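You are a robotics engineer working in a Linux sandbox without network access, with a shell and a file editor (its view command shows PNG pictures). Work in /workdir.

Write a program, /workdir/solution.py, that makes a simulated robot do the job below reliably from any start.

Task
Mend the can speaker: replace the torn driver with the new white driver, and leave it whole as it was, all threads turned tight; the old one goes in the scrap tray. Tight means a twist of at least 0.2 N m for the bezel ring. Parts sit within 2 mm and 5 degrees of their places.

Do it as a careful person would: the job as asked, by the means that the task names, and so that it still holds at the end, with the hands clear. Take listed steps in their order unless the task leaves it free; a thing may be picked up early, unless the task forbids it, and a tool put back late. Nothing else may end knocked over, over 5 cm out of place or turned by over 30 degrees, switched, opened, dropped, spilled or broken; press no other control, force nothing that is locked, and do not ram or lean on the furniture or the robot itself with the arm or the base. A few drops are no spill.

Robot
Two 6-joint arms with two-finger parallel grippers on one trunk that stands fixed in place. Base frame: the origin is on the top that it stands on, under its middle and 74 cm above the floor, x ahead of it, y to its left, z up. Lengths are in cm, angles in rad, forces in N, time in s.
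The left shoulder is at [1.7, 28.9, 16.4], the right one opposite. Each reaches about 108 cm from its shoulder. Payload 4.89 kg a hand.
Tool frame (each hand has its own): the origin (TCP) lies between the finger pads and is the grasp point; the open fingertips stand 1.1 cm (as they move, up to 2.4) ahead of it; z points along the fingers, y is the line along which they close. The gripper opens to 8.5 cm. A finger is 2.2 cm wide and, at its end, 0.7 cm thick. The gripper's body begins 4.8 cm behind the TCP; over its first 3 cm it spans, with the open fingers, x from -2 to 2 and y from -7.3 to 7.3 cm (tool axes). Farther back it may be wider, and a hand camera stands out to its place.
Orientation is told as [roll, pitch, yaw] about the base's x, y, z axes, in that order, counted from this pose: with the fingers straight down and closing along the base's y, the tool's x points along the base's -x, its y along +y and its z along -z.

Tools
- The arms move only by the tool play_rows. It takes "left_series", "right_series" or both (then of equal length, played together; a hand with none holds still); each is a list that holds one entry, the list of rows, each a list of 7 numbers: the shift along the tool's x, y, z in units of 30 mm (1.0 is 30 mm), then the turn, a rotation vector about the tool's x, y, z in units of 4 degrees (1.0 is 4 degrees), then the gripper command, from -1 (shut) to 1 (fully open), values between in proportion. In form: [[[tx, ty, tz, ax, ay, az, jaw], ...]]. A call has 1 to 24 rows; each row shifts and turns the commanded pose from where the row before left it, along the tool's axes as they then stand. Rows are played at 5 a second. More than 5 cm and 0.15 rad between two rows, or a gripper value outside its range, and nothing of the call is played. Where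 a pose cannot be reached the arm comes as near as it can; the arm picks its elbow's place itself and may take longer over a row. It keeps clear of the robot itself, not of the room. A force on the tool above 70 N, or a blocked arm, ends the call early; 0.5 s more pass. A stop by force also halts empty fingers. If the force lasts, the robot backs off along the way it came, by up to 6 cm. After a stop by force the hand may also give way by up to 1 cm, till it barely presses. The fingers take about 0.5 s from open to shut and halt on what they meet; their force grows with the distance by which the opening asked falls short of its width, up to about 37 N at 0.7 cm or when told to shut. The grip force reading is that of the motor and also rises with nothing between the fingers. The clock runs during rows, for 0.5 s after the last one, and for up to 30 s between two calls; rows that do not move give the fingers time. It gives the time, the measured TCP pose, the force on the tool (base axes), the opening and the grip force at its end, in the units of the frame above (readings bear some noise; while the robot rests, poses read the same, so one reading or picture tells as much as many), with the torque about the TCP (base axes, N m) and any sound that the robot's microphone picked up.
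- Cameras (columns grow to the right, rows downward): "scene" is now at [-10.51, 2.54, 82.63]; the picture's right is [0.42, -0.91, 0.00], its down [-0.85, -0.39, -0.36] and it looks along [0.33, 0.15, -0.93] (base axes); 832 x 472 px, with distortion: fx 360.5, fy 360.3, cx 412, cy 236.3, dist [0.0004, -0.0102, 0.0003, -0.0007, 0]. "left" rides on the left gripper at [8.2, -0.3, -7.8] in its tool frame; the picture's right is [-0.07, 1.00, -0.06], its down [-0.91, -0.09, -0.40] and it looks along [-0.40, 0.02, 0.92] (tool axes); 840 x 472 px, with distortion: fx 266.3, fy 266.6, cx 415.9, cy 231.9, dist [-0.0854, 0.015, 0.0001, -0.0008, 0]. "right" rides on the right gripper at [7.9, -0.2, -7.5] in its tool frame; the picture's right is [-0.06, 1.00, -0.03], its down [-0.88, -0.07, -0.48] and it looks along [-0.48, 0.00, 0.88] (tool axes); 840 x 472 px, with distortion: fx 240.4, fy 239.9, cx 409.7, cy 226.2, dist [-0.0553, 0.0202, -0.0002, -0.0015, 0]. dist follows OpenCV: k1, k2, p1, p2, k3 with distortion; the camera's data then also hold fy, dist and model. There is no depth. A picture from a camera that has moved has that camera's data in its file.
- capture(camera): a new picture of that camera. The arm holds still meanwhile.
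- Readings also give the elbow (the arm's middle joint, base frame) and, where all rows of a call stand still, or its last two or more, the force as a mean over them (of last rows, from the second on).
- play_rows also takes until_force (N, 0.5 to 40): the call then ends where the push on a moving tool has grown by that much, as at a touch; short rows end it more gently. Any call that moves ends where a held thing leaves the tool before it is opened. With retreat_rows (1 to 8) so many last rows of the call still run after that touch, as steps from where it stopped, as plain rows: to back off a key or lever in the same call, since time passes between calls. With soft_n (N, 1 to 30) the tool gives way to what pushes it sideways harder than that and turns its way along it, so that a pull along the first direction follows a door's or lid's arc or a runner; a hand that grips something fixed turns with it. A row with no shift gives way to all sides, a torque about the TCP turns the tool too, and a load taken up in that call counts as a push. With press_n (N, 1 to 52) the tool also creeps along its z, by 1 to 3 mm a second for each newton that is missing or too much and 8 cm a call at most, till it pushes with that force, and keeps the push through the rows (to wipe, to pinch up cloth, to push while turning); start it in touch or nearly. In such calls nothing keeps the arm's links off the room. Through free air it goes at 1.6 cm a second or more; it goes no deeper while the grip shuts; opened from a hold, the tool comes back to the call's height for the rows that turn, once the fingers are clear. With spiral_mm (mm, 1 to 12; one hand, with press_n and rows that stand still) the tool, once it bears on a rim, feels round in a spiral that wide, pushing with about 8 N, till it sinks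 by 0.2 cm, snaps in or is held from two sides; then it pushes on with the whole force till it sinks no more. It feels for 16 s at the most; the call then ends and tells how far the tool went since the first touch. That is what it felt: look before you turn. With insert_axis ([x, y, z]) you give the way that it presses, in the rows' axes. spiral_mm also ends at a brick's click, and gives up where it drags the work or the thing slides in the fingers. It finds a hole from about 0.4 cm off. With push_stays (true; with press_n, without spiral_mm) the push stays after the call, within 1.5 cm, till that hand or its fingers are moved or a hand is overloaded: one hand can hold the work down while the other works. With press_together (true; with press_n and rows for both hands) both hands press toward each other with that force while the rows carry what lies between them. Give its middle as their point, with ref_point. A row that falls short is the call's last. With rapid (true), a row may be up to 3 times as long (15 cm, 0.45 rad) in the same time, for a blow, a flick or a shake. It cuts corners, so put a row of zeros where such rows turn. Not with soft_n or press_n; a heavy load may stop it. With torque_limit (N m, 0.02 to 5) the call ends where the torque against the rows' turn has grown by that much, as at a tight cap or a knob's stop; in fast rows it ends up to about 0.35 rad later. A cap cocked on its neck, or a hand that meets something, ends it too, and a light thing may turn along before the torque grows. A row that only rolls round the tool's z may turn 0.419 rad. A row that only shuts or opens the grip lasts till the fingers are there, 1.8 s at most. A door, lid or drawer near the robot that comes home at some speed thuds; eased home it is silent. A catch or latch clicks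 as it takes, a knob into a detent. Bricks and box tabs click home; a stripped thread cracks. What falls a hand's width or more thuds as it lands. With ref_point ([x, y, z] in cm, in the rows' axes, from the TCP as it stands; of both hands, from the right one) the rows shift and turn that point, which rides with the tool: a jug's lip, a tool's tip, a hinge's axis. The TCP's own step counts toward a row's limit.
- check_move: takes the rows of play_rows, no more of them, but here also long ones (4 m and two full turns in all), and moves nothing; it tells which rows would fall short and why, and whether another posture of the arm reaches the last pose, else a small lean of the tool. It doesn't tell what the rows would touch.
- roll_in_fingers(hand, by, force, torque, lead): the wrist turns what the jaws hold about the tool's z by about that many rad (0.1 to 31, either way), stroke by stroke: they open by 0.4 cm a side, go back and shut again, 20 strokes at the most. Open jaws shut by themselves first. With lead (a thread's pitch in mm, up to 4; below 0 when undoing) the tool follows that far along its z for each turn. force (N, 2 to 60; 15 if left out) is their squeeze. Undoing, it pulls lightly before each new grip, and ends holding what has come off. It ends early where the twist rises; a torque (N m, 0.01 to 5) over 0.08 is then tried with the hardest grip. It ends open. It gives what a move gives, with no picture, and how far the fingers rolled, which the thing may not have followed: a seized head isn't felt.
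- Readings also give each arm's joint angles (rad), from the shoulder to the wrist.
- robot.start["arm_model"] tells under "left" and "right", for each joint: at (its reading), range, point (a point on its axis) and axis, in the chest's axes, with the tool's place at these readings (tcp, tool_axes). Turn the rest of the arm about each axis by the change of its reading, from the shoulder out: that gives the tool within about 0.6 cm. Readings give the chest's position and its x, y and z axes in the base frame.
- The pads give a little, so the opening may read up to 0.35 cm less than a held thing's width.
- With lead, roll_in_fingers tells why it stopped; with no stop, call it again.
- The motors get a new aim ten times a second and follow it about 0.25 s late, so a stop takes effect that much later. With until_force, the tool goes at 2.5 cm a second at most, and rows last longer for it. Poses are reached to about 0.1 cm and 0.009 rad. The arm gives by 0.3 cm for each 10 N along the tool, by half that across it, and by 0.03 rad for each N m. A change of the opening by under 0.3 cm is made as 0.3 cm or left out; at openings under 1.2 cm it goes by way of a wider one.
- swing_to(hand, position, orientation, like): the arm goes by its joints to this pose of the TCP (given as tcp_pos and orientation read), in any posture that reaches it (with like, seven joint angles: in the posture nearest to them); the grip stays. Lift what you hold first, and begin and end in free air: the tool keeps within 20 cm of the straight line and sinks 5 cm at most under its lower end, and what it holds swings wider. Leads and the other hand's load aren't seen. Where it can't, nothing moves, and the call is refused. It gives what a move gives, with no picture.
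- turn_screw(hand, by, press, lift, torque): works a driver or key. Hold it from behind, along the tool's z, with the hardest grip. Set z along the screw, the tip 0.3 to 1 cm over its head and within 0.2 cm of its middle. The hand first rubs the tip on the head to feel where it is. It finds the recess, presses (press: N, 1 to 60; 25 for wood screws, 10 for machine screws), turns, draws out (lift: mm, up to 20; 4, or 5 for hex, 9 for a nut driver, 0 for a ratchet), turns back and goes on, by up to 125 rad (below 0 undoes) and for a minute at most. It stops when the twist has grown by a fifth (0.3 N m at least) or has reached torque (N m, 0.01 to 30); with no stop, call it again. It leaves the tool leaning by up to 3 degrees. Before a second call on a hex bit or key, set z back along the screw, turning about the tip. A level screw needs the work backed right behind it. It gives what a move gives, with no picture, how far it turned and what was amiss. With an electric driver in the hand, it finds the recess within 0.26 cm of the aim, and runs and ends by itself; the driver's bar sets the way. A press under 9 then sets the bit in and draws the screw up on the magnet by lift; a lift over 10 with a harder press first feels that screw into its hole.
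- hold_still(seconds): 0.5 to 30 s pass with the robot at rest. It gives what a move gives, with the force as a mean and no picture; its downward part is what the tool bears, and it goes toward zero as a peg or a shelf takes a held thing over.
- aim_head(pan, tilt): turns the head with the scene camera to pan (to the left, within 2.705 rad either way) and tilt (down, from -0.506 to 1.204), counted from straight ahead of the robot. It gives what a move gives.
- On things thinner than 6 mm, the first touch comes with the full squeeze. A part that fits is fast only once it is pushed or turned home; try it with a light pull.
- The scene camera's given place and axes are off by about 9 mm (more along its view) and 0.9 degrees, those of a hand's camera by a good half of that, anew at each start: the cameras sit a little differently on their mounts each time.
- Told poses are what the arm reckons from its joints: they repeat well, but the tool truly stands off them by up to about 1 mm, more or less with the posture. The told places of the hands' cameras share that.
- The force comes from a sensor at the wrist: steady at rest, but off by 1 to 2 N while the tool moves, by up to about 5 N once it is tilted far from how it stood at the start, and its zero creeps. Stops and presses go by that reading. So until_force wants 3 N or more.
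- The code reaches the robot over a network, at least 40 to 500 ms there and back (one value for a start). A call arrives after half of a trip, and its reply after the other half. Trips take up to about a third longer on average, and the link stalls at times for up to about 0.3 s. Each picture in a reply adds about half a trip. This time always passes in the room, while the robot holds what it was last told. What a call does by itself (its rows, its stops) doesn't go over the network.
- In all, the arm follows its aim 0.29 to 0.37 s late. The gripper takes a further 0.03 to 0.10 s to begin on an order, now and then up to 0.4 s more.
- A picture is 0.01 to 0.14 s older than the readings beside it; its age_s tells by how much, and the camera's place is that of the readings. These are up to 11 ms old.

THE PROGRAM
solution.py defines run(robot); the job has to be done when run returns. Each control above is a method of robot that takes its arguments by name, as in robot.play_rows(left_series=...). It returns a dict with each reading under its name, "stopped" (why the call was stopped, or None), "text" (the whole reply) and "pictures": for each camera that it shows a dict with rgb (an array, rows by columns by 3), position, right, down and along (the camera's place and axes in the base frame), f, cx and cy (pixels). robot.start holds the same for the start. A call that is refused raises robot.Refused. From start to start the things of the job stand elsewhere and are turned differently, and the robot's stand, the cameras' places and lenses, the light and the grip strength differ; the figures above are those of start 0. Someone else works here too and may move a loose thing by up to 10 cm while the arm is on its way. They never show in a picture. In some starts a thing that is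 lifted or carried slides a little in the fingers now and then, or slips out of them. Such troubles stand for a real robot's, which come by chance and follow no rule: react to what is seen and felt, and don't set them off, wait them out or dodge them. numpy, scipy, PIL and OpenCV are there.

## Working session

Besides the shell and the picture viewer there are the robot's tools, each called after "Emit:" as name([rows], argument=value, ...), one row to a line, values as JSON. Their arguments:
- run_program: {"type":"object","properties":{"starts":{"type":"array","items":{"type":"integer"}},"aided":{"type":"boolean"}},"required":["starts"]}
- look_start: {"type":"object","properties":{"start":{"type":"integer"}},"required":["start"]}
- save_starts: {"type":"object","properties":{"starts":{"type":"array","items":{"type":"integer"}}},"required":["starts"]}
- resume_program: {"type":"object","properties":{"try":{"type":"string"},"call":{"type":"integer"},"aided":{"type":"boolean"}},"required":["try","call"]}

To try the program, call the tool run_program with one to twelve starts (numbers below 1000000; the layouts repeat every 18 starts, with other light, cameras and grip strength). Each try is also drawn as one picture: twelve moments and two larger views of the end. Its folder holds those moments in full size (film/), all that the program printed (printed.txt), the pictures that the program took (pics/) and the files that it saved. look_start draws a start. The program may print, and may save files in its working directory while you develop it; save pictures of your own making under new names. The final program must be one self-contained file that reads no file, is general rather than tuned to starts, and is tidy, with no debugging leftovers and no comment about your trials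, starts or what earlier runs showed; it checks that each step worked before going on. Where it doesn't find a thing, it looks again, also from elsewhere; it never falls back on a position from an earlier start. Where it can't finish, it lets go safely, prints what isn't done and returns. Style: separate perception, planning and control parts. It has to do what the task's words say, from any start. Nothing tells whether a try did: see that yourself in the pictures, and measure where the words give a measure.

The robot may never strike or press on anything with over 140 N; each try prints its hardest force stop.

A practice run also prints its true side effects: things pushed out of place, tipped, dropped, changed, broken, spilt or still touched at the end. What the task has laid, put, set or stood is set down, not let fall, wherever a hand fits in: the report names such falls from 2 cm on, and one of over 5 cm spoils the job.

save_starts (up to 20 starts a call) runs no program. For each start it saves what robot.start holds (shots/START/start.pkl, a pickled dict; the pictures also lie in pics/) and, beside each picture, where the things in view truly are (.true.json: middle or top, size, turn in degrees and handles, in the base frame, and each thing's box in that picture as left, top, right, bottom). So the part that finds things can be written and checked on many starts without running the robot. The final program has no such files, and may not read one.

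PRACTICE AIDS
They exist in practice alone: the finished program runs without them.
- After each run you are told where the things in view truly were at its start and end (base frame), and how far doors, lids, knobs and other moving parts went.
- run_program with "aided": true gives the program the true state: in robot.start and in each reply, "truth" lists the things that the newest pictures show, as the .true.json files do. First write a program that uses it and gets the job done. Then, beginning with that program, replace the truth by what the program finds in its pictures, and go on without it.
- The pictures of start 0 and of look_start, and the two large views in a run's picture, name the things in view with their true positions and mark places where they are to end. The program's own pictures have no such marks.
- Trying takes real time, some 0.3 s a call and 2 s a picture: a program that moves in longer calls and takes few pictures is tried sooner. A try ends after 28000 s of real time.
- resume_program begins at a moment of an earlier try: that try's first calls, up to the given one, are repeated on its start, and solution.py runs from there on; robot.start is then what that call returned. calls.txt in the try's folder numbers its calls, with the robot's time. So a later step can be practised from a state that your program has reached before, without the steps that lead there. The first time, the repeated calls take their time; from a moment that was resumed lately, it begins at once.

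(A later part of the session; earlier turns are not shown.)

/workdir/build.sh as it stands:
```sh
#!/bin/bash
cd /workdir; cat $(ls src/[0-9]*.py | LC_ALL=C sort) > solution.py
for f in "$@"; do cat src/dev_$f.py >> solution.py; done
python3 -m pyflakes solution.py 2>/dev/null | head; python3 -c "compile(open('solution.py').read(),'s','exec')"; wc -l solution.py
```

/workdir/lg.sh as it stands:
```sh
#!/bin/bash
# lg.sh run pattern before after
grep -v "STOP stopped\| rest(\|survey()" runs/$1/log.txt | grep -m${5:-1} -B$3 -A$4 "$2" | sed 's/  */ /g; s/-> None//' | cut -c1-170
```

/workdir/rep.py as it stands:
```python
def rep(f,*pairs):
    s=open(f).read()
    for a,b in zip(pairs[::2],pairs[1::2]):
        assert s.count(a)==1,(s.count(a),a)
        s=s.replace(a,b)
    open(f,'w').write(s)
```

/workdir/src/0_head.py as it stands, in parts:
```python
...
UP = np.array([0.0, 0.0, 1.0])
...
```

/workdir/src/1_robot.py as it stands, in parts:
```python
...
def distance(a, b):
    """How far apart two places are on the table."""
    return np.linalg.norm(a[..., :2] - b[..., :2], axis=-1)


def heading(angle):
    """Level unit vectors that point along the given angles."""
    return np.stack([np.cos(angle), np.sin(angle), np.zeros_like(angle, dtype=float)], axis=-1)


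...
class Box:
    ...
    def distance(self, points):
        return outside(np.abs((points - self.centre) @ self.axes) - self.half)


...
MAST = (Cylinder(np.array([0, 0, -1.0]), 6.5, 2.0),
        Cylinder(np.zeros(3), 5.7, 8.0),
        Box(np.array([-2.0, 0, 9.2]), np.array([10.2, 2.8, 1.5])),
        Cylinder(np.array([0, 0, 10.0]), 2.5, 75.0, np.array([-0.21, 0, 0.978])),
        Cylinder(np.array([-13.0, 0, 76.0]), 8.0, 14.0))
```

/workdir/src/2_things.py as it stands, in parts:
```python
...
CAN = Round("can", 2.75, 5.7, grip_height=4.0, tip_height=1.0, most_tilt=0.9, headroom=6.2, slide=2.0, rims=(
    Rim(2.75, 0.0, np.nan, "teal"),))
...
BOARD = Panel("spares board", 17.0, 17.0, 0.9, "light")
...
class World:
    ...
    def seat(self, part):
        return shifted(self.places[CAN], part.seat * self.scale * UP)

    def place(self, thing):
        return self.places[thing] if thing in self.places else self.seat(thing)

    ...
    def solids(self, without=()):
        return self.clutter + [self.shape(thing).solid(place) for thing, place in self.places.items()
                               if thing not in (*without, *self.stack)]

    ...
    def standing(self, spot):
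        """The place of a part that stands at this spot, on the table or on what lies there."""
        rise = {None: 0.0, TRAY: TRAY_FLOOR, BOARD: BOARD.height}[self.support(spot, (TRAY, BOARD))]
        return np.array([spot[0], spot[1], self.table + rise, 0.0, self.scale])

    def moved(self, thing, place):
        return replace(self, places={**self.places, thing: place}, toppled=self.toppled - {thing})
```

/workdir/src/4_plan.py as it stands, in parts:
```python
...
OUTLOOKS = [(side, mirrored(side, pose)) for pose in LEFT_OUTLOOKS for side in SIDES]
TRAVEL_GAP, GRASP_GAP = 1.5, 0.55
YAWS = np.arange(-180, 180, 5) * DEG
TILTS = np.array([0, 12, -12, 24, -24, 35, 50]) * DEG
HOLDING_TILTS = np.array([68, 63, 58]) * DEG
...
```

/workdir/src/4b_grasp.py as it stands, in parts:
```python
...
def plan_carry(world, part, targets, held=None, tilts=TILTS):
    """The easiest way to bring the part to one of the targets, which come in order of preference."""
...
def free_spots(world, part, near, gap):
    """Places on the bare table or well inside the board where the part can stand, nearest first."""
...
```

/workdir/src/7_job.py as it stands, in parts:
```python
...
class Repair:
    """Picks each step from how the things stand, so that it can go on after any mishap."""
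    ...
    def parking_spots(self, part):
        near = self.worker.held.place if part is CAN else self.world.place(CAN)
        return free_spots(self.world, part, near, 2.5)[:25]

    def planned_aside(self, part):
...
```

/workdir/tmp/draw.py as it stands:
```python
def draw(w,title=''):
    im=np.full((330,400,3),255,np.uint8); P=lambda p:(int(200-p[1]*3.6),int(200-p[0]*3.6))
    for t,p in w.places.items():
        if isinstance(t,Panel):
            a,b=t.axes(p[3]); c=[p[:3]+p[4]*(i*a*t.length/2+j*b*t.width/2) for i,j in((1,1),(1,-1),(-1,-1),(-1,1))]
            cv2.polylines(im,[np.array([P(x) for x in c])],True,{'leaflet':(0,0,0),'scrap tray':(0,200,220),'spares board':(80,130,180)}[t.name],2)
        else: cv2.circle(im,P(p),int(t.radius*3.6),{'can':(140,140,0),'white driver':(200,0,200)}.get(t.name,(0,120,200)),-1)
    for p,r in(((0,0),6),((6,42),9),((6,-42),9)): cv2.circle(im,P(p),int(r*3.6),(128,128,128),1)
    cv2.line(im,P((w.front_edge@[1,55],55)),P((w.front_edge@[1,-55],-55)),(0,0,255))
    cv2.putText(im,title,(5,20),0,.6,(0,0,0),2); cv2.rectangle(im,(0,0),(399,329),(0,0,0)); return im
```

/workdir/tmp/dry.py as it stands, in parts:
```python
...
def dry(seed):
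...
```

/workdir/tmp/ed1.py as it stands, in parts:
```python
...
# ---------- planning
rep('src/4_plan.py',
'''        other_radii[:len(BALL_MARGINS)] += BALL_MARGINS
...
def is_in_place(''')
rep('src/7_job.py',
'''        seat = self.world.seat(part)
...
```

Emit:
run_program(starts=[141,144,146,147,148], aided=true)

```text
start 141: the program ran to its end; ended at 902 s after 476 calls; force stops 0; side effects: none; picture: runs/038_start141/film.png
truly, at the start (base frame, cm): can speaker middle [8.6, -12.6, 2.1], turned -146.0 degrees; white driver middle [15.1, -0.5, 0.5], turned 114.0 degrees; domed grille middle [8.6, -12.6, 6.0], turned -146.0 degrees; bezel ring middle [8.6, -12.6, 5.5], turned 23.0 degrees; scrap top [14.3, -27.6, -0.4], turned -51.0 degrees; leaflet middle [36.4, -3.8, 11.8], turned -96.0 degrees
truly, at the end (base frame, cm): can speaker middle [8.5, -12.5, 2.1], turned -147.0 degrees; domed grille middle [8.6, -12.5, 6.0], turned -142.0 degrees; bezel ring middle [8.5, -12.5, 5.4], turned -172.0 degrees; torn driver middle [14.5, -27.6, 0.9], turned -126.0 degrees; scrap top [14.3, -27.6, -0.4], turned -51.0 degrees; leaflet middle [36.4, -3.8, 11.8], turned -96.0 degrees; scrap tray middle [14.3, -27.6, 0.2], turned -51.0 degrees; spares board middle [9.8, 21.8, -0.3], turned -69.0 degrees
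Trouble: practice topple of the torn driver
Trouble: practice topple of the white driver
The speaker is mended.

start 144: the program ran to its end; ended at 983 s after 516 calls; force stops 0; side effects: none; picture: runs/038_start144/film.png
truly, at the start (base frame, cm): can speaker middle [12.6, -0.5, 2.9], turned 111.0 degrees; white driver middle [3.9, -26.5, 2.2], turned 177.0 degrees; domed grille middle [12.6, -0.5, 6.9], turned 111.0 degrees; bezel ring middle [12.6, -0.5, 6.3], turned 111.0 degrees; scrap top [4.7, 19.8, 0.4], turned 97.0 degrees; full-range driver middle [27.0, -42.6, 1.3], turned 61.0 degrees
truly, at the end (base frame, cm): can speaker middle [12.8, -0.4, 2.9], turned 106.0 degrees; domed grille middle [12.7, -0.5, 6.9], turned 109.0 degrees; bezel ring middle [12.8, -0.4, 6.3], turned -149.0 degrees; torn driver middle [4.6, 19.7, 1.7], turned -172.0 degrees; scrap top [4.7, 19.8, 0.4], turned 97.0 degrees; spares board middle [11.6, -22.9, 0.4], turned 78.0 degrees; full-range driver middle [27.0, -42.6, 1.3], turned 61.0 degrees; scrap tray middle [4.7, 19.8, 0.9], turned 97.0 degrees
Trouble: practice topple of the torn driver
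Trouble: practice topple of the white driver
The speaker is mended.

start 146: the program ran to its end; ended at 765 s after 446 calls; force stops 0; side effects: none; picture: runs/038_start146/film.png
truly, at the start (base frame, cm): can speaker middle [17.2, 3.0, 2.4], turned -117.0 degrees; white driver middle [18.1, 15.2, 0.9], turned -115.0 degrees; domed grille middle [17.2, 3.0, 6.3], turned -117.0 degrees; bezel ring middle [17.2, 3.0, 5.7], turned -117.0 degrees; scrap top [12.9, -10.4, 0.0], turned -67.0 degrees; leaflet middle [44.2, 11.0, 11.9], turned -88.0 degrees
truly, at the end (base frame, cm): can speaker middle [17.2, 3.0, 2.4], turned -117.0 degrees; domed grille middle [17.2, 3.0, 6.3], turned -116.0 degrees; bezel ring middle [17.2, 3.0, 5.7], turned -81.0 degrees; torn driver middle [13.1, -10.4, 1.3], turned -117.0 degrees; scrap top [12.9, -10.5, 0.0], turned -67.0 degrees; leaflet middle [44.2, 11.0, 11.9], turned -88.0 degrees; scrap tray middle [12.9, -10.5, 0.6], turned -67.0 degrees; spares board middle [23.3, 36.8, 0.1], turned -126.0 degrees
Trouble: practice topple of the white driver
The speaker is mended.

start 147: the program ran to its end; ended at 486 s after 223 calls; force stops 0; side effects: none; picture: runs/038_start147/film.png
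truly, at the start (base frame, cm): can speaker middle [20.5, 15.4, 2.9], turned -71.0 degrees; white driver middle [24.1, 4.0, 1.2], turned -98.0 degrees; domed grille middle [20.5, 15.4, 7.1], turned -71.0 degrees; bezel ring middle [20.5, 15.4, 6.5], turned 83.0 degrees; scrap top [15.7, -9.9, 0.2], turned -78.0 degrees; leaflet middle [46.2, 6.1, 12.7], turned -95.0 degrees; scrap tray middle [15.7, -9.9, 0.8], turned -78.0 degrees
truly, at the end (base frame, cm): can speaker middle [20.9, 12.0, 2.9], turned -71.0 degrees; white driver middle [24.1, 4.0, 1.2], turned -98.0 degrees; domed grille middle [13.0, 12.0, 0.6], turned -72.0 degrees; bezel ring middle [31.0, 11.9, 1.1], turned 99.0 degrees; torn driver middle [24.7, -3.6, 1.7], turned -170.0 degrees; scrap top [15.7, -9.9, 0.2], turned -78.0 degrees; leaflet middle [46.2, 6.1, 12.7], turned -95.0 degrees; scrap tray middle [15.7, -9.9, 0.8], turned -78.0 degrees; spares board middle [22.4, 29.9, 0.4], turned -81.0 degrees
Trouble: practice topple of the torn driver
Trouble: there is no room to move the torn driver
Trouble: there is no room to move the torn driver
Trouble: there is no room to move the torn driver
Trouble: there is no room to move the torn driver
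Trouble: there is no room to move the torn driver
Trouble: there is no room to move the torn driver
Trouble: there is no room to move the torn driver
Trouble: there is no room to move the torn driver
Not done: the torn driver is not in the tray; the white driver is not in the can; the speaker is not closed tight; the speaker is not back at its place

start 148: the program ran to its end; ended at 912 s after 491 calls; force stops 0; side effects: none; picture: runs/038_start148/film.png
truly, at the start (base frame, cm): can speaker middle [10.4, 9.7, 2.4], turned 50.0 degrees; white driver middle [13.6, -22.5, 1.7], turned -104.0 degrees; domed grille middle [10.4, 9.7, 6.4], turned 50.0 degrees; bezel ring middle [10.4, 9.7, 5.8], turned 98.0 degrees; scrap top [3.9, 21.9, -0.1], turned 42.0 degrees
truly, at the end (base frame, cm): can speaker middle [10.3, 9.8, 2.4], turned 50.0 degrees; domed grille middle [10.4, 9.8, 6.4], turned 49.0 degrees; bezel ring middle [10.3, 9.8, 5.8], turned 176.0 degrees; torn driver middle [2.9, 21.1, 1.2], turned 68.0 degrees; scrap top [3.9, 21.9, -0.1], turned 42.0 degrees; spares board middle [10.2, -19.0, -0.1], turned 83.0 degrees; full-range driver middle [22.1, -40.0, 0.8], turned 115.0 degrees; scrap tray middle [3.9, 21.9, 0.4], turned 42.0 degrees
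Trouble: practice topple of the torn driver
Trouble: practice topple of the white driver
The speaker is mended.
```

```bash
cd /workdir && grep -h "anywhere\|planned(torn\|planned(white" runs/038_start14*/log.txt | sed 's/  */ /g; s/\[\[.*\]\]//' | cut -c1-190; grep -c OK tmp/dry.out; grep -v OK tmp/dry.out; cat tmp/why.py
```

```text
 345.9 #172 planned(torn driver ) -> Carry(left* t0 5>5 [ 13.7 -26.68 -0.22]) 
 403.4 #211 anywhere torn driver pic 37 8 Lying [ 16.51 -11.46 -0.62 -0.1 0.98] err [ 0.81 -0.26 1.68] 39s
 403.4 #211 planned(torn driver ) -> Carry(right t50 174>85 [ 14.48 -27.6 -0.22]) 
 511.8 #267 anywhere white driver pic 49 8 Lying [21.14 -1.08 -0.62 2.2 0.98] err [-0.56 0.72 1.08] 30s
 511.8 #267 planned(white driver [] ) -> Carry(right t24 -54>-55 [21. 2. -0.62]) 
 364.9 #187 planned(torn driver ) -> Carry(right* t0 0>0 [ 4.65 19.73 0.28]) 
 423.2 #226 anywhere torn driver pic 37 8 Lying [21. 12.74 -0.12 -1.51 1.02] err [ 0.2 -0.66 1.28] 21s
 423.2 #226 planned(torn driver ) -> Carry(right* t-24 -87>-10 [ 4.65 19.73 0.28]) 
 547.2 #289 anywhere white driver pic 49 8 Lying [12.89 -9.32 -0.12 1.16 1.02] err [0.39 0.58 0.88] 16s
 547.2 #289 planned(white driver [] ) -> Carry(left t50 -113>45 [25. 2. -0.12]) 
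 296.3 #168 planned(torn driver ) -> Carry(left t0 0>0 [ 13.05 -10.35 0.05]) 
 380.0 #225 anywhere white driver pic 39 8 Lying [15.69 13.44 -0.35 -0.38 0.98] err [ 0.89 -0.06 0.85] 25s
 380.0 #225 planned(white driver [] ) -> Carry(left t-24 -21>-25 [29. 4. -0.35]) 
 321.7 #170 planned(torn driver ) -> Carry(right t0 55>55 [15.5 -8.65 0.33]) 
 376.2 #207 anywhere torn driver pic 37 8 Lying [25.21 -4.25 -0.07 -1.1 1.06] err [ 0.51 -0.65 1.73] 22s
 376.2 #207 FAIL planned(torn driver ) there is no room to move the torn driver
 376.2 #209 FAIL planned(torn driver ) there is no room to move the torn driver
 376.2 #211 FAIL planned(torn driver ) there is no room to move the torn driver
 376.2 #213 FAIL planned(torn driver ) there is no room to move the torn driver
 376.2 #215 FAIL planned(torn driver ) there is no room to move the torn driver
 376.2 #217 FAIL planned(torn driver ) there is no room to move the torn driver
 376.2 #219 FAIL planned(torn driver ) there is no room to move the torn driver
 376.2 #221 FAIL planned(torn driver ) there is no room to move the torn driver
 334.6 #166 planned(torn driver ) -> Carry(right* t0 0>0 [ 3.98 21.82 -0.12]) 
 391.1 #205 anywhere torn driver pic 37 8 Lying [17.45 23.11 -0.52 -0.69 1.01] err [ 0.85 -0.69 1.28] 39s
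 391.1 #205 planned(torn driver ) -> Carry(right* t-12 -39>-5 [ 3.09 21.01 -0.12]) 
 511.7 #270 anywhere white driver pic 49 8 Lying [24.96 -7.14 -0.52 0.41 1.01] err [0.86 0.36 1.58] 31s
 511.7 #270 planned(white driver [] ) -> Carry(left t-24 24>25 [25. 16. -0.52]) 
70
1022 views 6 2 FAIL views ['get_ready', 'calibrate', 'solve_mounts'] 1s
1048 views 6 6 Cr0 Gr0 Tr0 Tl35 Wr35 FAIL the right hand was held up (there is no clear way) ['fit', 'take', 'take', 'reach_for'] 176s
__name__='x'; exec(open('tmp/dry.py').read())
ks=(1022,1062,1036,1066,1048,1077)
mos([draw(layout(k),str(k)) for k in ks],'tmp/lay.png',3)
def why(w,part,place,tilts=TILTS):
  for side in SIDES:
    for idle in (REST[OTHER[side]],plan_aside(w,OTHER[side])):
      wo=[w.support(place),part]
      names=[t.name for t in w.places if t not in wo+w.stack]+['mast%d'%i for i in range(5)]+['room','other','table','self','snag']
      sp=Space(side,w.table-.6,w.solids(without=wo),Hand(idle),[]); out=[]
      for tilt in tilts:
        st=approach(part,grasp_poses(part,place,YAWS,tilt))
        G=np.array([sp.gaps(p,Hand(REST[side],clear_opening(part,w.scale))) for p in st])
        g=G.min(axis=0); i=np.argmax(g.min(axis=1)); o=np.argsort(g[i])[:2]
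        out.append((g[i].min(),'t%d y%d '%(round(tilt/DEG),round(YAWS[i]/DEG))+' '.join('%s %.1f@%d'%(names[j],g[i,j],G[:,i,j].argmin()) for j in o)))
      print('  ',side,idle[2],' | '.join(s for _,s in sorted(out)[::-1][:3]))
for k in (1036,1066,1048):
    w=layout(k); print(k,w.places[WHITE_DRIVER]); why(w,WHITE_DRIVER,w.places[WHITE_DRIVER],np.array([0,12,-12,24,-24,35,-35,50,-50])*DEG)
for k in (1022,1062,1077):
    w=layout(k); print(k,w.places[CAN]); why(w,CAN,w.places[CAN])
```

```bash
cd /workdir && python3 - <<'EOF'
from rep import rep
rep('src/4_plan.py','[0, 12, -12, 24, -24, 35, 50]','[0, 12, -12, 24, -24, 35, -35, 50]')
EOF
cat > tmp/mc.py <<'EOF'
_n=__name__; __name__='x'; exec(open('/workdir/tmp/dry.py').read())
_fit=Repair.fit; R=np.random.default_rng(1); ST={}; seen=set()
def fit(s,part):
    w=s.world
    if (id(s),part) not in seen:
        seen.add((id(s),part)); n=0
        for _ in range(300):
            p=w.standing(w.places[part][:3]+R.uniform(4,10)*heading(R.uniform(0,6.3)))
            if min(x.distance(p[:3]+.3*UP) for x in (*MAST,*w.solids(without=(part,BOARD))))<part.radius*w.scale+1 or p[0]+4>w.front_edge@[1,p[1]]: continue
            m=w.moved(part,p); ok=plan_carry(m,part,[w.seat(part)],tilts=TILTS[:-1]) or plan_carry(m,part,free_spots(m,part,w.place(CAN),2.5)[:25:6])
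            ST.setdefault(part.name,[]).append(bool(ok)); n+=1
            if not ok: print('[X',part.name,p[:2],'can',w.place(CAN)[:2],'nocan',bool(plan_carry(replace(m,places={a:b for a,b in m.places.items() if a is not CAN}),part,[p])),end='] ')
            if n==8: break
    _fit(s,part)
Repair.fit=fit; J=[]
for k in range(*map(int,sys.argv[1].split(':'))): J.append(dry(k))
print({a:(sum(b),len(b)) for a,b in ST.items()})
EOF
python3 tmp/mc.py 0:9 > tmp/mc1.out 2>&1 &
sleep 100; tail -12 tmp/dry.out; python3 tmp/mc.py 9:18 > tmp/mc2.out 2>&1; wait; cat tmp/mc1.out tmp/mc2.out
```

```text
1050 views 6 6 Cr12 Gr0 Tr0 Wr0 Gr0 Br0 Cr12 OK 12s
1051 views 6 6 Gl0 Tl0 Wl0 Gl0 Bl0 OK 21s
1052 views 6 6 Cl0 Gl0 Tr*0 Wl0 Gl0 Bl0 Cl0 OK 15s
1053 views 6 6 Cl0 Gl0 Tl*0 Wl12 Gl0 Bl0 Cl0 OK 36s
1054 views 6 6 Cl0 Gl0 Tr*0 Wl*-24 Gl0 Br0 Cl0 OK 18s
1055 views 6 6 Gl0 Tl*0 Wr*0 Gl0 Bl0 OK 9s
1056 views 6 6 Cl0 Gl0 Tr0 Wl*12 Gl0 Bl0 Cl0 OK 25s
1057 views 6 6 Cr0 Gr0 Tl0 Wr*0 Gr0 Bl0 Cr0 OK 18s
1058 views 6 6 Cl0 Gl0 Tr*0 Wl*-24 Gl0 Bl0 Cl0 OK 42s
1059 views 6 6 Gl0 Tl*0 Wl0 Gl0 Bl0 OK 7s
1060 views 6 6 Cr*24 Gl0 Tr0 Wl0 Gl0 Bl0 Cr*24 OK 25s
1061 views 6 6 Gl0 Tl0 Wl0 Gl0 Bl0 OK 7s
0 views 6 6 Cl0 Gl0 Tr*0 [X white driver [  5.21 -32.89] can [17.  0.] nocan False] Wl*-24 Gl0 [X bezel ring [ 18.1  -14.22] can [17.  0.] nocan False] Bl0 Cl0 OK 38s
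1 views 6 6 Cl0 Gl0 Tr*0 Wl*24 Gl0 Bl0 Cl0 OK 47s
2 views 6 6 Gl0 Tl0 Wr0 Gl0 Bl0 OK 12s
3 views 6 6 Cr0 Gr0 Tr0 Wr0 [X grille [10.03  1.35] can [21. 12.] nocan False] [X grille [11.5   0.34] can [21. 12.] nocan False] [X grille [9.97 4.43] can [21. 12.] nocan False] [X grille [10.57 -0.42] can [21. 12.] nocan False] Gr0 Br0 Cr0 OK 41s
4 views 6 6 Cr0 Gr0 Tr*0 Wl*0 [X grille [9.39 3.7 ] can [19. 10.] nocan False] Gr0 Br0 Cr0 OK 75s
5 views 6 6 Cr0 Gr0 Tr*0 Wr0 [X grille [ 19.13 -11.85] can [17.  2.] nocan False] Gr0 Br0 Cr0 OK 34s
6 views 6 6 Cl0 Gl0 Tr0 Wl*0 Gl0 [X bezel ring [14.72 -7.15] can [17.  4.] nocan False] Bl0 Cl0 OK 55s
7 views 6 6 Gl0 Tl0 Wr*0 [X grille [12.25  1.37] can [21.   5.4] nocan False] Gl0 Bl0 OK 24s
8 views 6 6 Cr0 Gl0 Tl0 Wl0 [X grille [12.86 13.11] can [21.  4.] nocan False] Gl0 Bl0 Cr0 OK 57s
{'white driver': (71, 72), 'grille': (64, 72), 'bezel ring': (70, 72)}
9 views 6 6 Cl0 Gl0 Tl*0 Wl0 Gl0 Bl0 Cl0 OK 40s
10 views 6 6 Gl0 Tr*0 Wl0 [X grille [11.35  0.74] can [19.2  3.6] nocan False] Gl0 Bl0 OK 22s
11 views 6 6 Cl0 Gl0 Tl*0 Wl0 Gl0 Br0 Cl0 OK 94s
12 views 6 6 Cl0 Gr*0 Tl*0 Wr0 Gr*0 [X bezel ring [10.41 -0.92] can [17.  4.] nocan True] Bl0 Cl0 OK 45s
13 views 6 6 Cr*12 Gr0 Tr*0 Wl*12 Gr0 Br0 Cr*12 OK 86s
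14 views 6 6 Cl12 Gl0 Tl0 Tl24 [X white driver [  2.06 -31.81] can [17.  2.] nocan False] [X white driver [  0.85 -33.24] can [17.  2.] nocan False] Wl*-12 Gl0 Bl0 Cl12 OK 91s
15 views 6 6 Cl0 Gl0 Tl*0 Wl0 [X grille [9.02 5.23] can [21. 10.] nocan False] [X grille [10.19  3.12] can [21. 10.] nocan False] [X grille [11.09 11.58] can [21. 10.] nocan False] Gl0 [X bezel ring [11.82 11.56] can [21. 10.] nocan True] Br*0 Cl0 OK 51s
16 views 6 6 Cl0 Gr0 Tr0 Wl*12 Gr0 Bl0 Cl0 OK 21s
17 views 6 6 Gl0 Tl0 Wl0 Gl0 Bl0 OK 10s
{'white driver': (70, 72), 'grille': (68, 72), 'bezel ring': (70, 72)}
```

```bash
cd /workdir && python3 - <<'EOF'
from rep import rep
rep('src/7_job.py','''        return free_spots(self.world, part, near, 2.5)[:25]
''','''        spots = free_spots(self.world, part, near, 2.5)
        return sorted(spots, key=lambda spot: distance(spot, near) + abs(spot[0] - ROOMIEST_X))[:25]
''')
rep('src/4_plan.py','''TRAVEL_GAP, GRASP_GAP = 1.5, 0.55
''','''TRAVEL_GAP, GRASP_GAP = 1.5, 0.55
ROOMIEST_X = 22.0
''')
EOF
tail -18 tmp/dry.out | grep -v OK; grep -c OK tmp/dry.out; pkill -f tmp/dry.py
python3 tmp/mc.py 0:9 > tmp/mc1.out 2>&1 &
python3 tmp/mc.py 9:18 > tmp/mc2.out 2>&1; wait; cat tmp/mc1.out tmp/mc2.out
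```

```text
92
0 views 6 6 Cl0 Gl0 Tr*0 [X white driver [  5.21 -32.89] can [17.  0.] nocan False] Wl*-24 Gl0 Br0 Cl0 OK 34s
1 views 6 6 Cl0 Gl0 Tr*0 Wl*24 Gl0 Br0 Cl0 OK 46s
2 views 6 6 Gl0 Tl0 Wr0 Gl0 Bl0 OK 11s
3 views 6 6 Cr0 Gr*0 Tr0 Wr0 [X grille [28.01 20.78] can [21. 12.] nocan False] Gr*0 Br0 Cr0 OK 28s
4 views 6 6 Cr0 Gr0 Tr*0 Wl*0 Gr0 Br0 Cr0 OK 53s
5 views 6 6 Cr0 Gr0 Tr*0 Wr0 [X grille [ 21.72 -12.16] can [17.  2.] nocan False] [X grille [ 19.13 -11.85] can [17.  2.] nocan False] Gr0 Br0 Cr0 OK 21s
6 views 6 6 Cl0 Gl0 Tr0 Wl*0 Gl0 Bl0 Cl0 OK 35s
7 views 6 6 Gl0 Tl0 Wr*0 Gl0 Bl0 OK 12s
8 views 6 6 Cr0 Gl0 Tl0 Wl0 [X grille [25.41 14.56] can [21.  4.] nocan False] Gl0 Bl0 Cr0 OK 39s
{'white driver': (71, 72), 'grille': (68, 72), 'bezel ring': (72, 72)}
9 views 6 6 Cl0 Gl0 Tl*0 Wl0 Gl0 Bl0 Cl0 OK 26s
10 views 6 6 Gl0 Tr*0 Wl0 Gl0 Bl0 OK 14s
11 views 6 6 Cl0 Gl0 Tl*0 Wl0 Gl0 Br0 Cl0 OK 65s
12 views 6 6 Cl0 Gr0 Tl*0 Wr0 Gr0 Bl0 Cl0 OK 24s
13 views 6 6 Cr*12 Gr0 Tr*0 Wl*12 Gr0 Br0 Cr*12 OK 51s
14 views 6 6 Cl12 Gl0 Tl0 Tl24 [X white driver [  7.53 -32.64] can [17.  2.] nocan False] Wl*-12 Gl0 Bl0 Cl12 OK 91s
15 views 6 6 Cl0 Gl0 Tl*0 Wl0 Gl0 Br*0 Cl0 OK 49s
16 views 6 6 Cl0 Gr0 Tr0 Wl*12 Gr0 Bl0 Cl0 OK 22s
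17 views 6 6 Gl0 Tl0 Wl0 Gl0 Bl0 OK 10s
{'white driver': (71, 72), 'grille': (72, 72), 'bezel ring': (72, 72)}
```

```bash
cd /workdir && ./build.sh log && rm -rf tmp/src_good && cp -r src tmp/src_good; df -h /workdir | tail -1
```

```text
1884 solution.py
/dev/vda        252G  4.3G   77G   6% /
```

Emit:
run_program(starts=[135,149,150,151,152,153,154,155,156,157,158,159], aided=true)

```text
start 135: the program ran to its end; ended at 844 s after 453 calls; force stops 0; side effects: none; picture: runs/039_start135/film.png
truly, at the start (base frame, cm): can speaker middle [9.7, -7.3, 2.1], turned -137.0 degrees; white driver middle [15.0, -2.8, 0.6], turned -172.0 degrees; domed grille middle [9.7, -7.3, 6.0], turned -137.0 degrees; bezel ring middle [9.7, -7.3, 5.4], turned -137.0 degrees; scrap top [10.3, -21.7, -0.3], turned -81.0 degrees; leaflet middle [37.1, 4.8, 12.6], turned -95.0 degrees
truly, at the end (base frame, cm): can speaker middle [9.7, -7.3, 2.1], turned -137.0 degrees; domed grille middle [9.7, -7.3, 6.0], turned -137.0 degrees; bezel ring middle [9.7, -7.3, 5.4], turned -108.0 degrees; torn driver middle [10.2, -21.8, 1.0], turned -137.0 degrees; scrap top [10.3, -21.7, -0.3], turned -81.0 degrees; leaflet middle [37.1, 4.8, 12.6], turned -95.0 degrees; spares board middle [13.2, 23.1, -0.2], turned -66.0 degrees; scrap tray middle [10.3, -21.7, 0.3], turned -81.0 degrees
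Trouble: the bezel ring is not where it was
The speaker is mended.

start 149: the program ran to its end; ended at 669 s after 377 calls; force stops 0; side effects: none; picture: runs/039_start149/film.png
truly, at the start (base frame, cm): can speaker middle [13.1, 2.5, 3.2], turned 61.0 degrees; white driver middle [16.7, -10.3, 1.4], turned 156.0 degrees; domed grille middle [13.1, 2.5, 7.7], turned 61.0 degrees; bezel ring middle [13.1, 2.5, 7.0], turned 61.0 degrees; scrap top [7.2, 22.5, 0.3], turned 118.0 degrees
truly, at the end (base frame, cm): 
The speaker is mended.

start 150: the program ran to its end; ended at 509 s after 264 calls; force stops 0; side effects: none; picture: runs/039_start150/film.png
truly, at the start (base frame, cm): can speaker middle [10.3, 5.4, 2.3], turned 35.0 degrees; white driver middle [3.5, -18.9, 1.5], turned -48.0 degrees; domed grille middle [10.3, 5.4, 6.3], turned 35.0 degrees; bezel ring middle [10.3, 5.4, 5.7], turned 35.0 degrees; scrap top [14.5, 19.3, -0.2], turned 79.0 degrees
truly, at the end (base frame, cm): can speaker middle [17.1, 4.0, 2.3], turned 36.0 degrees; white driver middle [14.4, -10.9, 1.5], turned 131.0 degrees; domed grille middle [23.0, 10.0, 0.1], turned 35.0 degrees; bezel ring middle [23.0, -3.9, 0.6], turned 89.0 degrees; torn driver middle [14.1, 16.9, 1.1], turned 36.0 degrees; scrap top [14.5, 19.3, -0.2], turned 79.0 degrees; scrap tray middle [14.5, 19.3, 0.3], turned 79.0 degrees; spares board middle [12.2, -17.5, -0.2], turned 88.0 degrees
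Trouble: the white driver is not between the left hand's fingers
Trouble: the left hand was held up (stopped in row 9 (left hand): the held thing left the tool; the commanded pose is now the measured one)
Trouble: there is no room to move the white driver
Trouble: there is no room to move the white driver
Trouble: there is no room to move the white driver
Trouble: there is no room to move the white driver
Trouble: there is no room to move the white driver
Trouble: there is no room to move the white driver
Trouble: there is no room to move the white driver
Not done: the white driver is not in the can; the speaker is not closed tight; the speaker is not back at its place

start 151: the program ran to its end; ended at 629 s after 337 calls; force stops 0; side effects: none; picture: runs/039_start151/film.png
truly, at the start (base frame, cm): can speaker middle [21.1, 5.4, 2.3], turned -62.0 degrees; white driver middle [13.2, 22.9, 1.5], turned -119.0 degrees; domed grille middle [21.1, 5.4, 6.7], turned -62.0 degrees; bezel ring middle [21.1, 5.4, 6.0], turned -62.0 degrees; scrap top [14.5, -9.6, -0.4], turned -129.0 degrees; leaflet middle [42.4, 14.1, 12.2], turned -105.0 degrees
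truly, at the end (base frame, cm): can speaker middle [21.1, 5.3, 2.3], turned -62.0 degrees; domed grille middle [21.1, 5.3, 6.7], turned -62.0 degrees; bezel ring middle [21.1, 5.3, 6.0], turned 33.0 degrees; torn driver middle [14.6, -9.6, 1.0], turned -62.0 degrees; scrap top [14.5, -9.6, -0.4], turned -129.0 degrees; leaflet middle [42.4, 14.1, 12.2], turned -105.0 degrees; spares board middle [17.6, 26.1, -0.3], turned -82.0 degrees; scrap tray middle [14.5, -9.6, 0.2], turned -129.0 degrees
The speaker is mended.

start 152: the program ran to its end; ended at 770 s after 410 calls; force stops 0; side effects: none; picture: runs/039_start152/film.png
truly, at the start (base frame, cm): can speaker middle [9.5, 8.7, 2.4], turned -100.0 degrees; white driver middle [14.4, -2.5, 0.9], turned 32.0 degrees; domed grille middle [9.5, 8.7, 6.4], turned -100.0 degrees; bezel ring middle [9.5, 8.7, 5.8], turned -34.0 degrees; scrap top [12.2, -17.4, 0.0], turned -78.0 degrees; leaflet middle [40.1, 5.6, 12.5], turned -98.0 degrees
truly, at the end (base frame, cm): can speaker middle [9.6, 8.6, 2.4], turned -102.0 degrees; domed grille middle [9.6, 8.6, 6.4], turned -103.0 degrees; bezel ring middle [9.6, 8.6, 5.8], turned -51.0 degrees; torn driver middle [11.8, -15.1, 1.2], turned -100.0 degrees; scrap top [12.2, -17.4, 0.0], turned -78.0 degrees; leaflet middle [40.1, 5.6, 12.5], turned -98.0 degrees; spares board middle [18.3, 21.3, 0.0], turned -57.0 degrees; scrap tray middle [12.2, -17.4, 0.5], turned -78.0 degrees
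The speaker is mended.

start 153: the program ran to its end; ended at 882 s after 442 calls; force stops 0; side effects: none; picture: runs/039_start153/film.png
truly, at the start (base frame, cm): can speaker middle [9.7, -7.3, 2.1], turned -137.0 degrees; white driver middle [15.0, -2.8, 0.6], turned -172.0 degrees; domed grille middle [9.7, -7.3, 6.0], turned -137.0 degrees; bezel ring middle [9.7, -7.3, 5.4], turned -137.0 degrees; scrap top [10.3, -21.7, -0.3], turned -81.0 degrees; leaflet middle [37.1, 4.8, 12.6], turned -95.0 degrees
truly, at the end (base frame, cm): can speaker middle [9.6, -7.3, 2.1], turned -149.0 degrees; domed grille middle [9.5, -7.3, 6.0], turned -149.0 degrees; bezel ring middle [9.6, -7.3, 5.4], turned -110.0 degrees; torn driver middle [10.0, -21.9, 1.0], turned -147.0 degrees; scrap top [10.3, -21.7, -0.3], turned -81.0 degrees; leaflet middle [37.1, 4.8, 12.6], turned -95.0 degrees; spares board middle [13.2, 23.1, -0.2], turned -66.0 degrees; scrap tray middle [10.3, -21.7, 0.3], turned -81.0 degrees
The speaker is mended.

start 154: the program ran to its end; ended at 629 s after 337 calls; force stops 0; side effects: none; picture: runs/039_start154/film.png
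truly, at the start (base frame, cm): can speaker middle [19.1, 3.4, 2.4], turned 121.0 degrees; white driver middle [17.8, -11.3, 0.8], turned 12.0 degrees; domed grille middle [19.1, 3.4, 6.4], turned 121.0 degrees; bezel ring middle [19.1, 3.4, 5.8], turned 121.0 degrees; scrap top [9.0, 17.3, -0.1], turned 116.0 degrees
truly, at the end (base frame, cm): can speaker middle [19.3, 3.6, 2.4], turned 121.0 degrees; domed grille middle [19.3, 3.7, 6.4], turned 122.0 degrees; bezel ring middle [19.3, 3.6, 5.8], turned -129.0 degrees; torn driver middle [8.9, 17.5, 1.2], turned 121.0 degrees; scrap top [9.0, 17.3, -0.1], turned 116.0 degrees; spares board middle [11.3, -23.1, 0.0], turned 69.0 degrees; scrap tray middle [9.0, 17.3, 0.5], turned 116.0 degrees
The speaker is mended.

start 155: the program ran to its end; ended at 746 s after 403 calls; force stops 0; side effects: none; picture: runs/039_start155/film.png
truly, at the start (base frame, cm): can speaker middle [17.0, -12.8, 2.9], turned -110.0 degrees; white driver middle [13.1, -0.7, 1.1], turned 0.0 degrees; domed grille middle [17.0, -12.8, 7.4], turned -110.0 degrees; bezel ring middle [17.0, -12.8, 6.9], turned 44.0 degrees; scrap top [10.1, -28.1, 0.1], turned -90.0 degrees; leaflet middle [39.0, -12.1, 12.7], turned -99.0 degrees; spares board middle [18.0, 19.8, 0.1], turned -81.0 degrees
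truly, at the end (base frame, cm): can speaker middle [17.1, -12.7, 2.9], turned -115.0 degrees; domed grille middle [17.2, -12.7, 7.4], turned -118.0 degrees; bezel ring middle [17.1, -12.7, 6.8], turned 141.0 degrees; torn driver middle [10.2, -26.0, 1.5], turned -111.0 degrees; scrap top [10.1, -28.1, 0.1], turned -90.0 degrees; leaflet middle [39.0, -12.1, 12.7], turned -99.0 degrees; spares board middle [18.0, 19.8, 0.1], turned -81.0 degrees; scrap tray middle [10.1, -28.1, 0.6], turned -90.0 degrees
Trouble: the grille has slid in the fingers
The speaker is mended.

start 156: the program ran to its end; ended at 830 s after 416 calls; force stops 0; side effects: none; picture: runs/039_start156/film.png
truly, at the start (base frame, cm): can speaker middle [13.9, 3.3, 2.1], turned -15.0 degrees; white driver middle [13.9, 15.5, 1.5], turned 144.0 degrees; domed grille middle [13.9, 3.3, 6.1], turned -15.0 degrees; bezel ring middle [13.9, 3.3, 5.5], turned -15.0 degrees; scrap top [9.4, -17.8, -0.3], turned -97.0 degrees; leaflet middle [33.5, -1.3, 11.6], turned -89.0 degrees
truly, at the end (base frame, cm): can speaker middle [13.9, 3.4, 2.1], turned -15.0 degrees; domed grille middle [14.0, 3.4, 6.1], turned -16.0 degrees; bezel ring middle [13.9, 3.4, 5.5], turned 20.0 degrees; torn driver middle [9.5, -17.7, 0.9], turned -14.0 degrees; scrap top [9.4, -17.8, -0.3], turned -97.0 degrees; leaflet middle [33.5, -1.3, 11.6], turned -89.0 degrees; scrap tray middle [9.4, -17.8, 0.2], turned -97.0 degrees; spares board middle [5.7, 20.5, -0.3], turned -87.0 degrees
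The speaker is mended.

start 157: the program ran to its end; ended at 755 s after 399 calls; force stops 0; side effects: none; picture: runs/039_start157/film.png
truly, at the start (base frame, cm): can speaker middle [2.9, 11.5, 3.0], turned 112.0 degrees; white driver middle [1.3, -20.4, 2.1], turned 155.0 degrees; domed grille middle [2.9, 11.5, 7.4], turned 112.0 degrees; bezel ring middle [2.9, 11.5, 6.8], turned -125.0 degrees; scrap top [13.5, 28.1, 0.2], turned 93.0 degrees
truly, at the end (base frame, cm): can speaker middle [2.9, 11.5, 3.0], turned 111.0 degrees; domed grille middle [2.9, 11.4, 7.4], turned 111.0 degrees; bezel ring middle [2.9, 11.5, 6.8], turned -102.0 degrees; torn driver middle [13.4, 27.0, 1.6], turned 112.0 degrees; scrap top [13.5, 28.1, 0.2], turned 93.0 degrees; full-range driver middle [26.5, -37.8, 1.3], turned 67.0 degrees; spares board middle [10.0, -17.0, 0.3], turned 83.0 degrees; scrap tray middle [13.5, 28.1, 0.8], turned 93.0 degrees
The speaker is mended.

start 158: the program ran to its end; ended at 838 s after 418 calls; force stops 0; side effects: cs torn was dropped, not set down; picture: runs/039_start158/film.png
truly, at the start (base frame, cm): can speaker middle [10.4, 1.4, 3.0], turned 98.0 degrees; white driver middle [4.7, -25.7, 2.1], turned -9.0 degrees; domed grille middle [10.4, 1.4, 7.4], turned 98.0 degrees; bezel ring middle [10.4, 1.4, 6.8], turned 98.0 degrees; scrap top [6.6, 15.4, 0.2], turned 101.0 degrees
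truly, at the end (base frame, cm): can speaker middle [16.8, 0.0, 3.0], turned 97.0 degrees; white driver middle [4.7, -25.7, 2.1], turned -9.0 degrees; domed grille middle [23.0, 6.0, 0.6], turned 98.0 degrees; bezel ring middle [22.9, -8.0, 1.2], turned 170.0 degrees; torn driver middle [9.6, 3.5, 1.3], turned 110.0 degrees; scrap top [6.6, 15.4, 0.2], turned 101.0 degrees; spares board middle [12.0, -25.6, 0.3], turned 98.0 degrees; scrap tray middle [6.6, 15.4, 0.8], turned 101.0 degrees
Trouble: the left hand was held up (stopped in row 5 (left hand): the held thing left the tool; the commanded pose is now the measured one)
Trouble: the torn driver is not between the left hand's fingers
Trouble: the torn driver is not between the left hand's fingers
Trouble: the torn driver is not between the left hand's fingers
Trouble: the torn driver is not between the left hand's fingers
Trouble: the torn driver is not between the left hand's fingers
Trouble: the torn driver is not between the left hand's fingers
Trouble: the torn driver is not between the left hand's fingers
Trouble: there is no room to move the torn driver
Not done: the torn driver is not in the tray; the white driver is not in the can; the speaker is not closed tight; the speaker is not back at its place

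start 159: the program ran to its end; ended at 711 s after 405 calls; force stops 0; side effects: none; picture: runs/039_start159/film.png
truly, at the start (base frame, cm): can speaker middle [8.6, -12.6, 2.1], turned -146.0 degrees; white driver middle [15.1, -0.5, 0.5], turned 114.0 degrees; domed grille middle [8.6, -12.6, 6.0], turned -146.0 degrees; bezel ring middle [8.6, -12.6, 5.5], turned 23.0 degrees; scrap top [14.3, -27.6, -0.4], turned -51.0 degrees; leaflet middle [36.4, -3.8, 11.8], turned -96.0 degrees
truly, at the end (base frame, cm): can speaker middle [8.6, -12.6, 2.1], turned -146.0 degrees; domed grille middle [8.6, -12.6, 6.0], turned -147.0 degrees; bezel ring middle [8.6, -12.6, 5.4], turned 133.0 degrees; torn driver middle [13.7, -26.7, 0.9], turned -146.0 degrees; scrap top [14.3, -27.6, -0.4], turned -51.0 degrees; leaflet middle [36.4, -3.8, 11.8], turned -96.0 degrees; scrap tray middle [14.3, -27.6, 0.2], turned -51.0 degrees; spares board middle [9.8, 21.8, -0.3], turned -69.0 degrees
The speaker is mended.
```

```bash
cd /workdir && ./lg.sh 039_start150 "fit(white" 0 75 | grep -v " go(.*) $" | cut -c1-150; echo; tail -3 runs/039_start149/log.txt | cut -c1-700
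```

```text
 338.0 #185 fit(white driver)
 338.0 #185 take(Carry(left* t0 0>0 [17.1 4. 3.27]) white driver)
 341.3 #186 go(right [ 7. -5. 60. 1.2 0. ])  
 341.3 #186 reach_for(left white driver 0.00 0.00)
 345.7 #188 go(left [ 5.7 -19.2 9.95 0. 0. ])  
 345.7 #189 sight(white driver)
 345.7 #189 look white driver pic 39 moved [0.27 0.28 0. ] err [-0.03 -0.02 -0.03] score 0.98
 353.6 #195 FAIL shut_on(left white driver) the white driver is not between the left hand's fingers
 353.6 #195 recover()
 353.6 #195 note_loss()
 353.6 #195 -> False 
 353.6 #195 withdraw()
 353.6 #195 back_off(left)
 358.5 #197 go(left [30. 16. 36. 0. 0.5])  
 359.9 #198 back_off(right)
 362.8 #199 go(right [ 30. -16. 36. -0. 0.5])  
 362.8 #200 truth white driver [11.0, -16.4, 1.5] yaw -55.0 tilt 0
 364.7 #202 go(left [24. 4. 30. -0.6 0.4])  
 366.5 #204 go(left [30. 16. 36. 0. 0.5])  
 368.2 #205 go(right [24. -4. 30. 0.6 0.4])  
 369.9 #207 go(right [ 30. -16. 36. -0. 0.5])  
 371.2 #208 go(left [30. 26. 31. 0.3 0.4])  
 372.6 #210 go(left [30. 16. 36. 0. 0.5])  
 373.9 #211 go(right [ 30. -26. 31. -0.3 0.4])  
 375.3 #213 go(right [ 30. -16. 36. -0. 0.5])  
 376.7 #214 go(left [36. 12. 34. 0. 0.])  
 378.3 #216 go(left [30. 16. 36. 0. 0.5])  
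 379.8 #217 go(right [ 36. -12. 34. -0. 0.])  
 381.4 #219 go(right [ 30. -16. 36. -0. 0.5])  
 381.4 #219 anywhere white driver pic 40 8 Round [ 11.07 -16.52 0.17 0. 1.03] err [ 0.07 -0.12 -0.03] 14s
 381.4 #219 fit(white driver)
 381.4 #219 take(Carry(left* t0 0>0 [17.1 4. 3.27]) white driver)
 398.5 #220 go(right [ 7. -5. 60. 1.2 0. ])  
 398.5 #220 reach_for(left white driver 0.00 0.00)
 402.6 #222 go(left [ 13.57 -16.52 9.95 0. 0. ])  
 402.6 #223 sight(white driver)
 402.6 #223 look white driver pic 48 moved [-0.05 0.06 0. ] err [ 0.02 -0.06 -0.03] score 0.98
 408.7 #227 shut_on(left white driver)  w 4.37 [ 11.04 -16.44 4.36 0. 0. ] [0. 0.5 0. ]
 410.2 #228 seat(Carry(left* t0 0>0 [17.1 4. 3.27]))
 412.5 #229 FAIL go(left [19.62 4.02 13.06 0. 0. ]) the left hand was held up (stopped in row 9 (left hand): the held thing left the tool; the command
 412.5 #229 recover()
 412.5 #229 note_loss()
 412.5 #229 -> True 
 412.5 #229 withdraw()
 412.5 #229 back_off(left)
 415.0 #230 go(left [30. 16. 36. 0. 0.5])  
 416.4 #231 back_off(right)
 419.3 #232 go(right [ 30. -16. 36. -0. 0.5])  
 419.3 #233 truth white driver [14.4, -10.9, 1.5] yaw 131.0 tilt 180
 421.2 #235 go(left [24. 4. 30. -0.6 0.4])  
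 423.0 #237 go(left [30. 16. 36. 0. 0.5])  
 424.8 #238 go(right [24. -4. 30. 0.6 0.4])  
 426.6 #240 go(right [ 30. -16. 36. -0. 0.5])  
 427.8 #241 go(left [30. 26. 31. 0.3 0.4])  
 429.2 #243 go(left [30. 16. 36. 0. 0.5])  
 430.5 #244 go(right [ 30. -26. 31. -0.3 0.4])  
 431.9 #246 go(right [ 30. -16. 36. -0. 0.5])  
 433.4 #247 go(left [36. 12. 34. 0. 0.])  
 434.9 #249 go(left [30. 16. 36. 0. 0.5])  
 436.4 #250 go(right [ 36. -12. 34. -0. 0.])  
 438.0 #252 go(right [ 30. -16. 36. -0. 0.5])  
 438.0 #252 anywhere white driver pic 49 8 Lying [14.36 13.27 -0.33 -2.14 1.03] err [-0.04 24.17 -0.53] 15s
 438.0 #252 fit(white driver)
 438.0 #252 put_aside(white driver)
 438.0 #252 FAIL planned(white driver [] [[15. -4. -0.73 0. 1.03] [13. -4. -0.73 0. 1.03] [29. 4. -0.73 0. 1.03]]) there is no room to move the white 
 438.0 #252 recover()
 438.0 #252 note_loss()
 438.0 #252 -> False 
 438.0 #252 withdraw()
 438.0 #252 back_off(left)
 438.0 #252 go(left [30. 16. 36. 0. 0.5])  
 438.0 #252 back_off(right)
 438.0 #252 go(right [ 30. -16. 36. -0. 0.5])  
 438.0 #254 fit(white driver)
 438.0 #254 put_aside(white driver)
 438.0 #254 FAIL planned(white driver [] [[15. -4. -0.73 0. 1.03] [13. -4. -0.73 0. 1.03] [29. 4. -0.73 0. 1.03]]) there is no room to move the white 

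 668.4 #375     go(left [30.  16.  36.   0.   0.5]) -> None 
 668.4 #375  survey()
 668.4 #377  END []
```

```bash
cd /workdir && ./lg.sh 039_start158 "put_aside(torn" 0 85 | grep -v " go(.*) $" | cut -c1-150
```

```text
 364.1 #171 put_aside(torn driver)
 364.1 #171 planned(torn driver [[ 6.6 15.38 0.17 0. 1.11] [ 6.39 16.56 0.17 0. 1.11] [ 6.81 14.19 0.17 0. 1.11]] [[15. -8. -0.23 0. 1.11] [21. 14. -0
 364.1 #171 move(torn driver Carry(left t0 -25>-25 [21. 14. -0.23]))
 364.1 #171 take(Carry(left t0 -25>-25 [21. 14. -0.23]) torn driver)
 364.1 #171 go(right [ 30. -16. 36. -0. 0.5])  
 364.1 #171 reach_for(left torn driver -0.44 0.00)
 371.8 #173 go(left [19.07 -1.16 14. -0.44 0. ])  
 371.8 #174 sight(torn driver)
 371.8 #174 look can pic 35 moved [0.05 0.08 0. ] err [ 0.05 -0.02 -0.03] score 0.91
 381.0 #180 shut_on(left torn driver)  w 4.75 [16.83 -0.03 8.43 -0.43 -0. ] [-1.3 0.1 -0.1]
 382.7 #181 set_down(Carry(left t0 -25>-25 [21. 14. -0.23]))
 384.5 #182 FAIL go(left [20.98 13.99 7.49 -0.44 -0. ]) the left hand was held up (stopped in row 5 (left hand): the held thing left the tool; the com
 384.5 #182 recover()
 384.5 #182 note_loss()
 384.5 #182 -> True 
 384.5 #182 withdraw()
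 384.5 #182 back_off(left)
 386.8 #183 go(left [30. 16. 36. 0. 0.5])  
 388.4 #184 back_off(right)
 388.4 #184 go(right [ 30. -16. 36. -0. 0.5])  
 388.4 #185 truth torn driver [9.6, 3.5, 1.3] yaw 110.0 tilt 180
 390.8 #187 go(left [24. 4. 30. -0.6 0.4])  
 393.0 #189 go(left [30. 16. 36. 0. 0.5])  
 394.4 #190 go(left [30. 26. 31. 0.3 0.4])  
 396.2 #192 go(left [30. 16. 36. 0. 0.5])  
 397.7 #193 go(right [ 30. -26. 31. -0.3 0.4])  
 399.5 #195 go(right [ 30. -16. 36. -0. 0.5])  
 401.1 #196 go(left [36. 12. 34. 0. 0.])  
 403.1 #198 go(left [30. 16. 36. 0. 0.5])  
 404.8 #199 go(right [ 36. -12. 34. -0. 0.])  
 406.7 #201 go(right [ 30. -16. 36. -0. 0.5])  
 406.7 #201 anywhere torn driver pic 36 7 Round [16.85 -0.02 3.51 0.01 1.11] err [ 7.25 -3.52 3.71] 13s
 406.7 #201 found brass driver pic 36 [10.6 2.1 -0.23 0. 1.11] err [-19.5 51.3 -0.03]
 406.7 #201 put_aside(torn driver)
 406.7 #201 planned(torn driver [[ 6.6 15.38 0.17 0. 1.11] [ 6.39 16.56 0.17 0. 1.11] [ 6.81 14.19 0.17 0. 1.11]] [[15. -8. -0.23 0. 1.11] [21. 14. -0
 406.7 #201 move(torn driver Carry(left t0 -25>-25 [21. 14. -0.23]))
 406.7 #201 take(Carry(left t0 -25>-25 [21. 14. -0.23]) torn driver)
 406.7 #201 go(right [ 30. -16. 36. -0. 0.5])  
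 406.7 #201 reach_for(left torn driver -0.44 0.00)
 430.8 #203 go(left [19.12 -1.07 13.4 -0.44 0. ])  
 430.8 #204 sight(torn driver)
 430.8 #204 look torn driver pic 43 moved [0.21 0.05 0.7 ] err [ 7.46 -3.47 4.41] score 0.40
 439.3 #210 FAIL shut_on(left torn driver) the torn driver is not between the left hand's fingers
 439.3 #210 recover()
 439.3 #210 note_loss()
 439.3 #210 -> False 
 439.3 #210 withdraw()
 439.3 #210 back_off(left)
 443.4 #212 go(left [30. 16. 36. 0. 0.5])  
 445.1 #213 back_off(right)
 445.1 #213 go(right [ 30. -16. 36. -0. 0.5])  
 447.5 #216 go(left [24. 4. 30. -0.6 0.4])  
 449.6 #218 go(left [30. 16. 36. 0. 0.5])  
 451.1 #219 go(left [30. 26. 31. 0.3 0.4])  
 452.8 #221 go(left [30. 16. 36. 0. 0.5])  
 454.3 #222 go(right [ 30. -26. 31. -0.3 0.4])  
 456.0 #224 go(right [ 30. -16. 36. -0. 0.5])  
 457.7 #225 go(left [36. 12. 34. 0. 0.])  
 459.6 #227 go(left [30. 16. 36. 0. 0.5])  
 461.3 #228 go(right [ 36. -12. 34. -0. 0.])  
 463.2 #230 go(right [ 30. -16. 36. -0. 0.5])  
 463.2 #230 anywhere torn driver pic 44 7 Round [16.85 -0.02 3.51 0.01 1.11] err [ 7.25 -3.52 3.71] 12s
 463.2 #230 found brass driver pic 44 [10.5 2.2 -0.23 0. 1.11] err [-19.6 51.4 -0.03]
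 463.2 #230 put_aside(torn driver)
 463.2 #230 planned(torn driver [[ 6.6 15.38 0.17 0. 1.11] [ 6.39 16.56 0.17 0. 1.11] [ 6.81 14.19 0.17 0. 1.11]] [[15. -8. -0.23 0. 1.11] [21. 14. -0
 463.2 #230 move(torn driver Carry(left t0 -25>-25 [21. 14. -0.23]))
 463.2 #230 take(Carry(left t0 -25>-25 [21. 14. -0.23]) torn driver)
 463.2 #230 go(right [ 30. -16. 36. -0. 0.5])  
 463.2 #230 reach_for(left torn driver -0.44 0.00)
 484.4 #232 go(left [19.12 -1.07 13.4 -0.44 0. ])  
 484.4 #233 sight(torn driver)
 484.4 #233 look torn driver pic 51 moved [0.16 0. 0.79] err [ 7.41 -3.51 4.5 ] score 0.39
 492.9 #239 FAIL shut_on(left torn driver) the torn driver is not between the left hand's fingers
 492.9 #239 recover()
 492.9 #239 note_loss()
 492.9 #239 -> False 
 492.9 #239 withdraw()
 492.9 #239 back_off(left)
 496.9 #241 go(left [30. 16. 36. 0. 0.5])  
 498.5 #242 back_off(right)
 498.5 #242 go(right [ 30. -16. 36. -0. 0.5])  
 500.9 #245 go(left [24. 4. 30. -0.6 0.4])  
 503.1 #247 go(left [30. 16. 36. 0. 0.5])  
 504.5 #248 go(left [30. 26. 31. 0.3 0.4])  
 506.3 #250 go(left [30. 16. 36. 0. 0.5])  
 507.8 #251 go(right [ 30. -26. 31. -0.3 0.4])  
```

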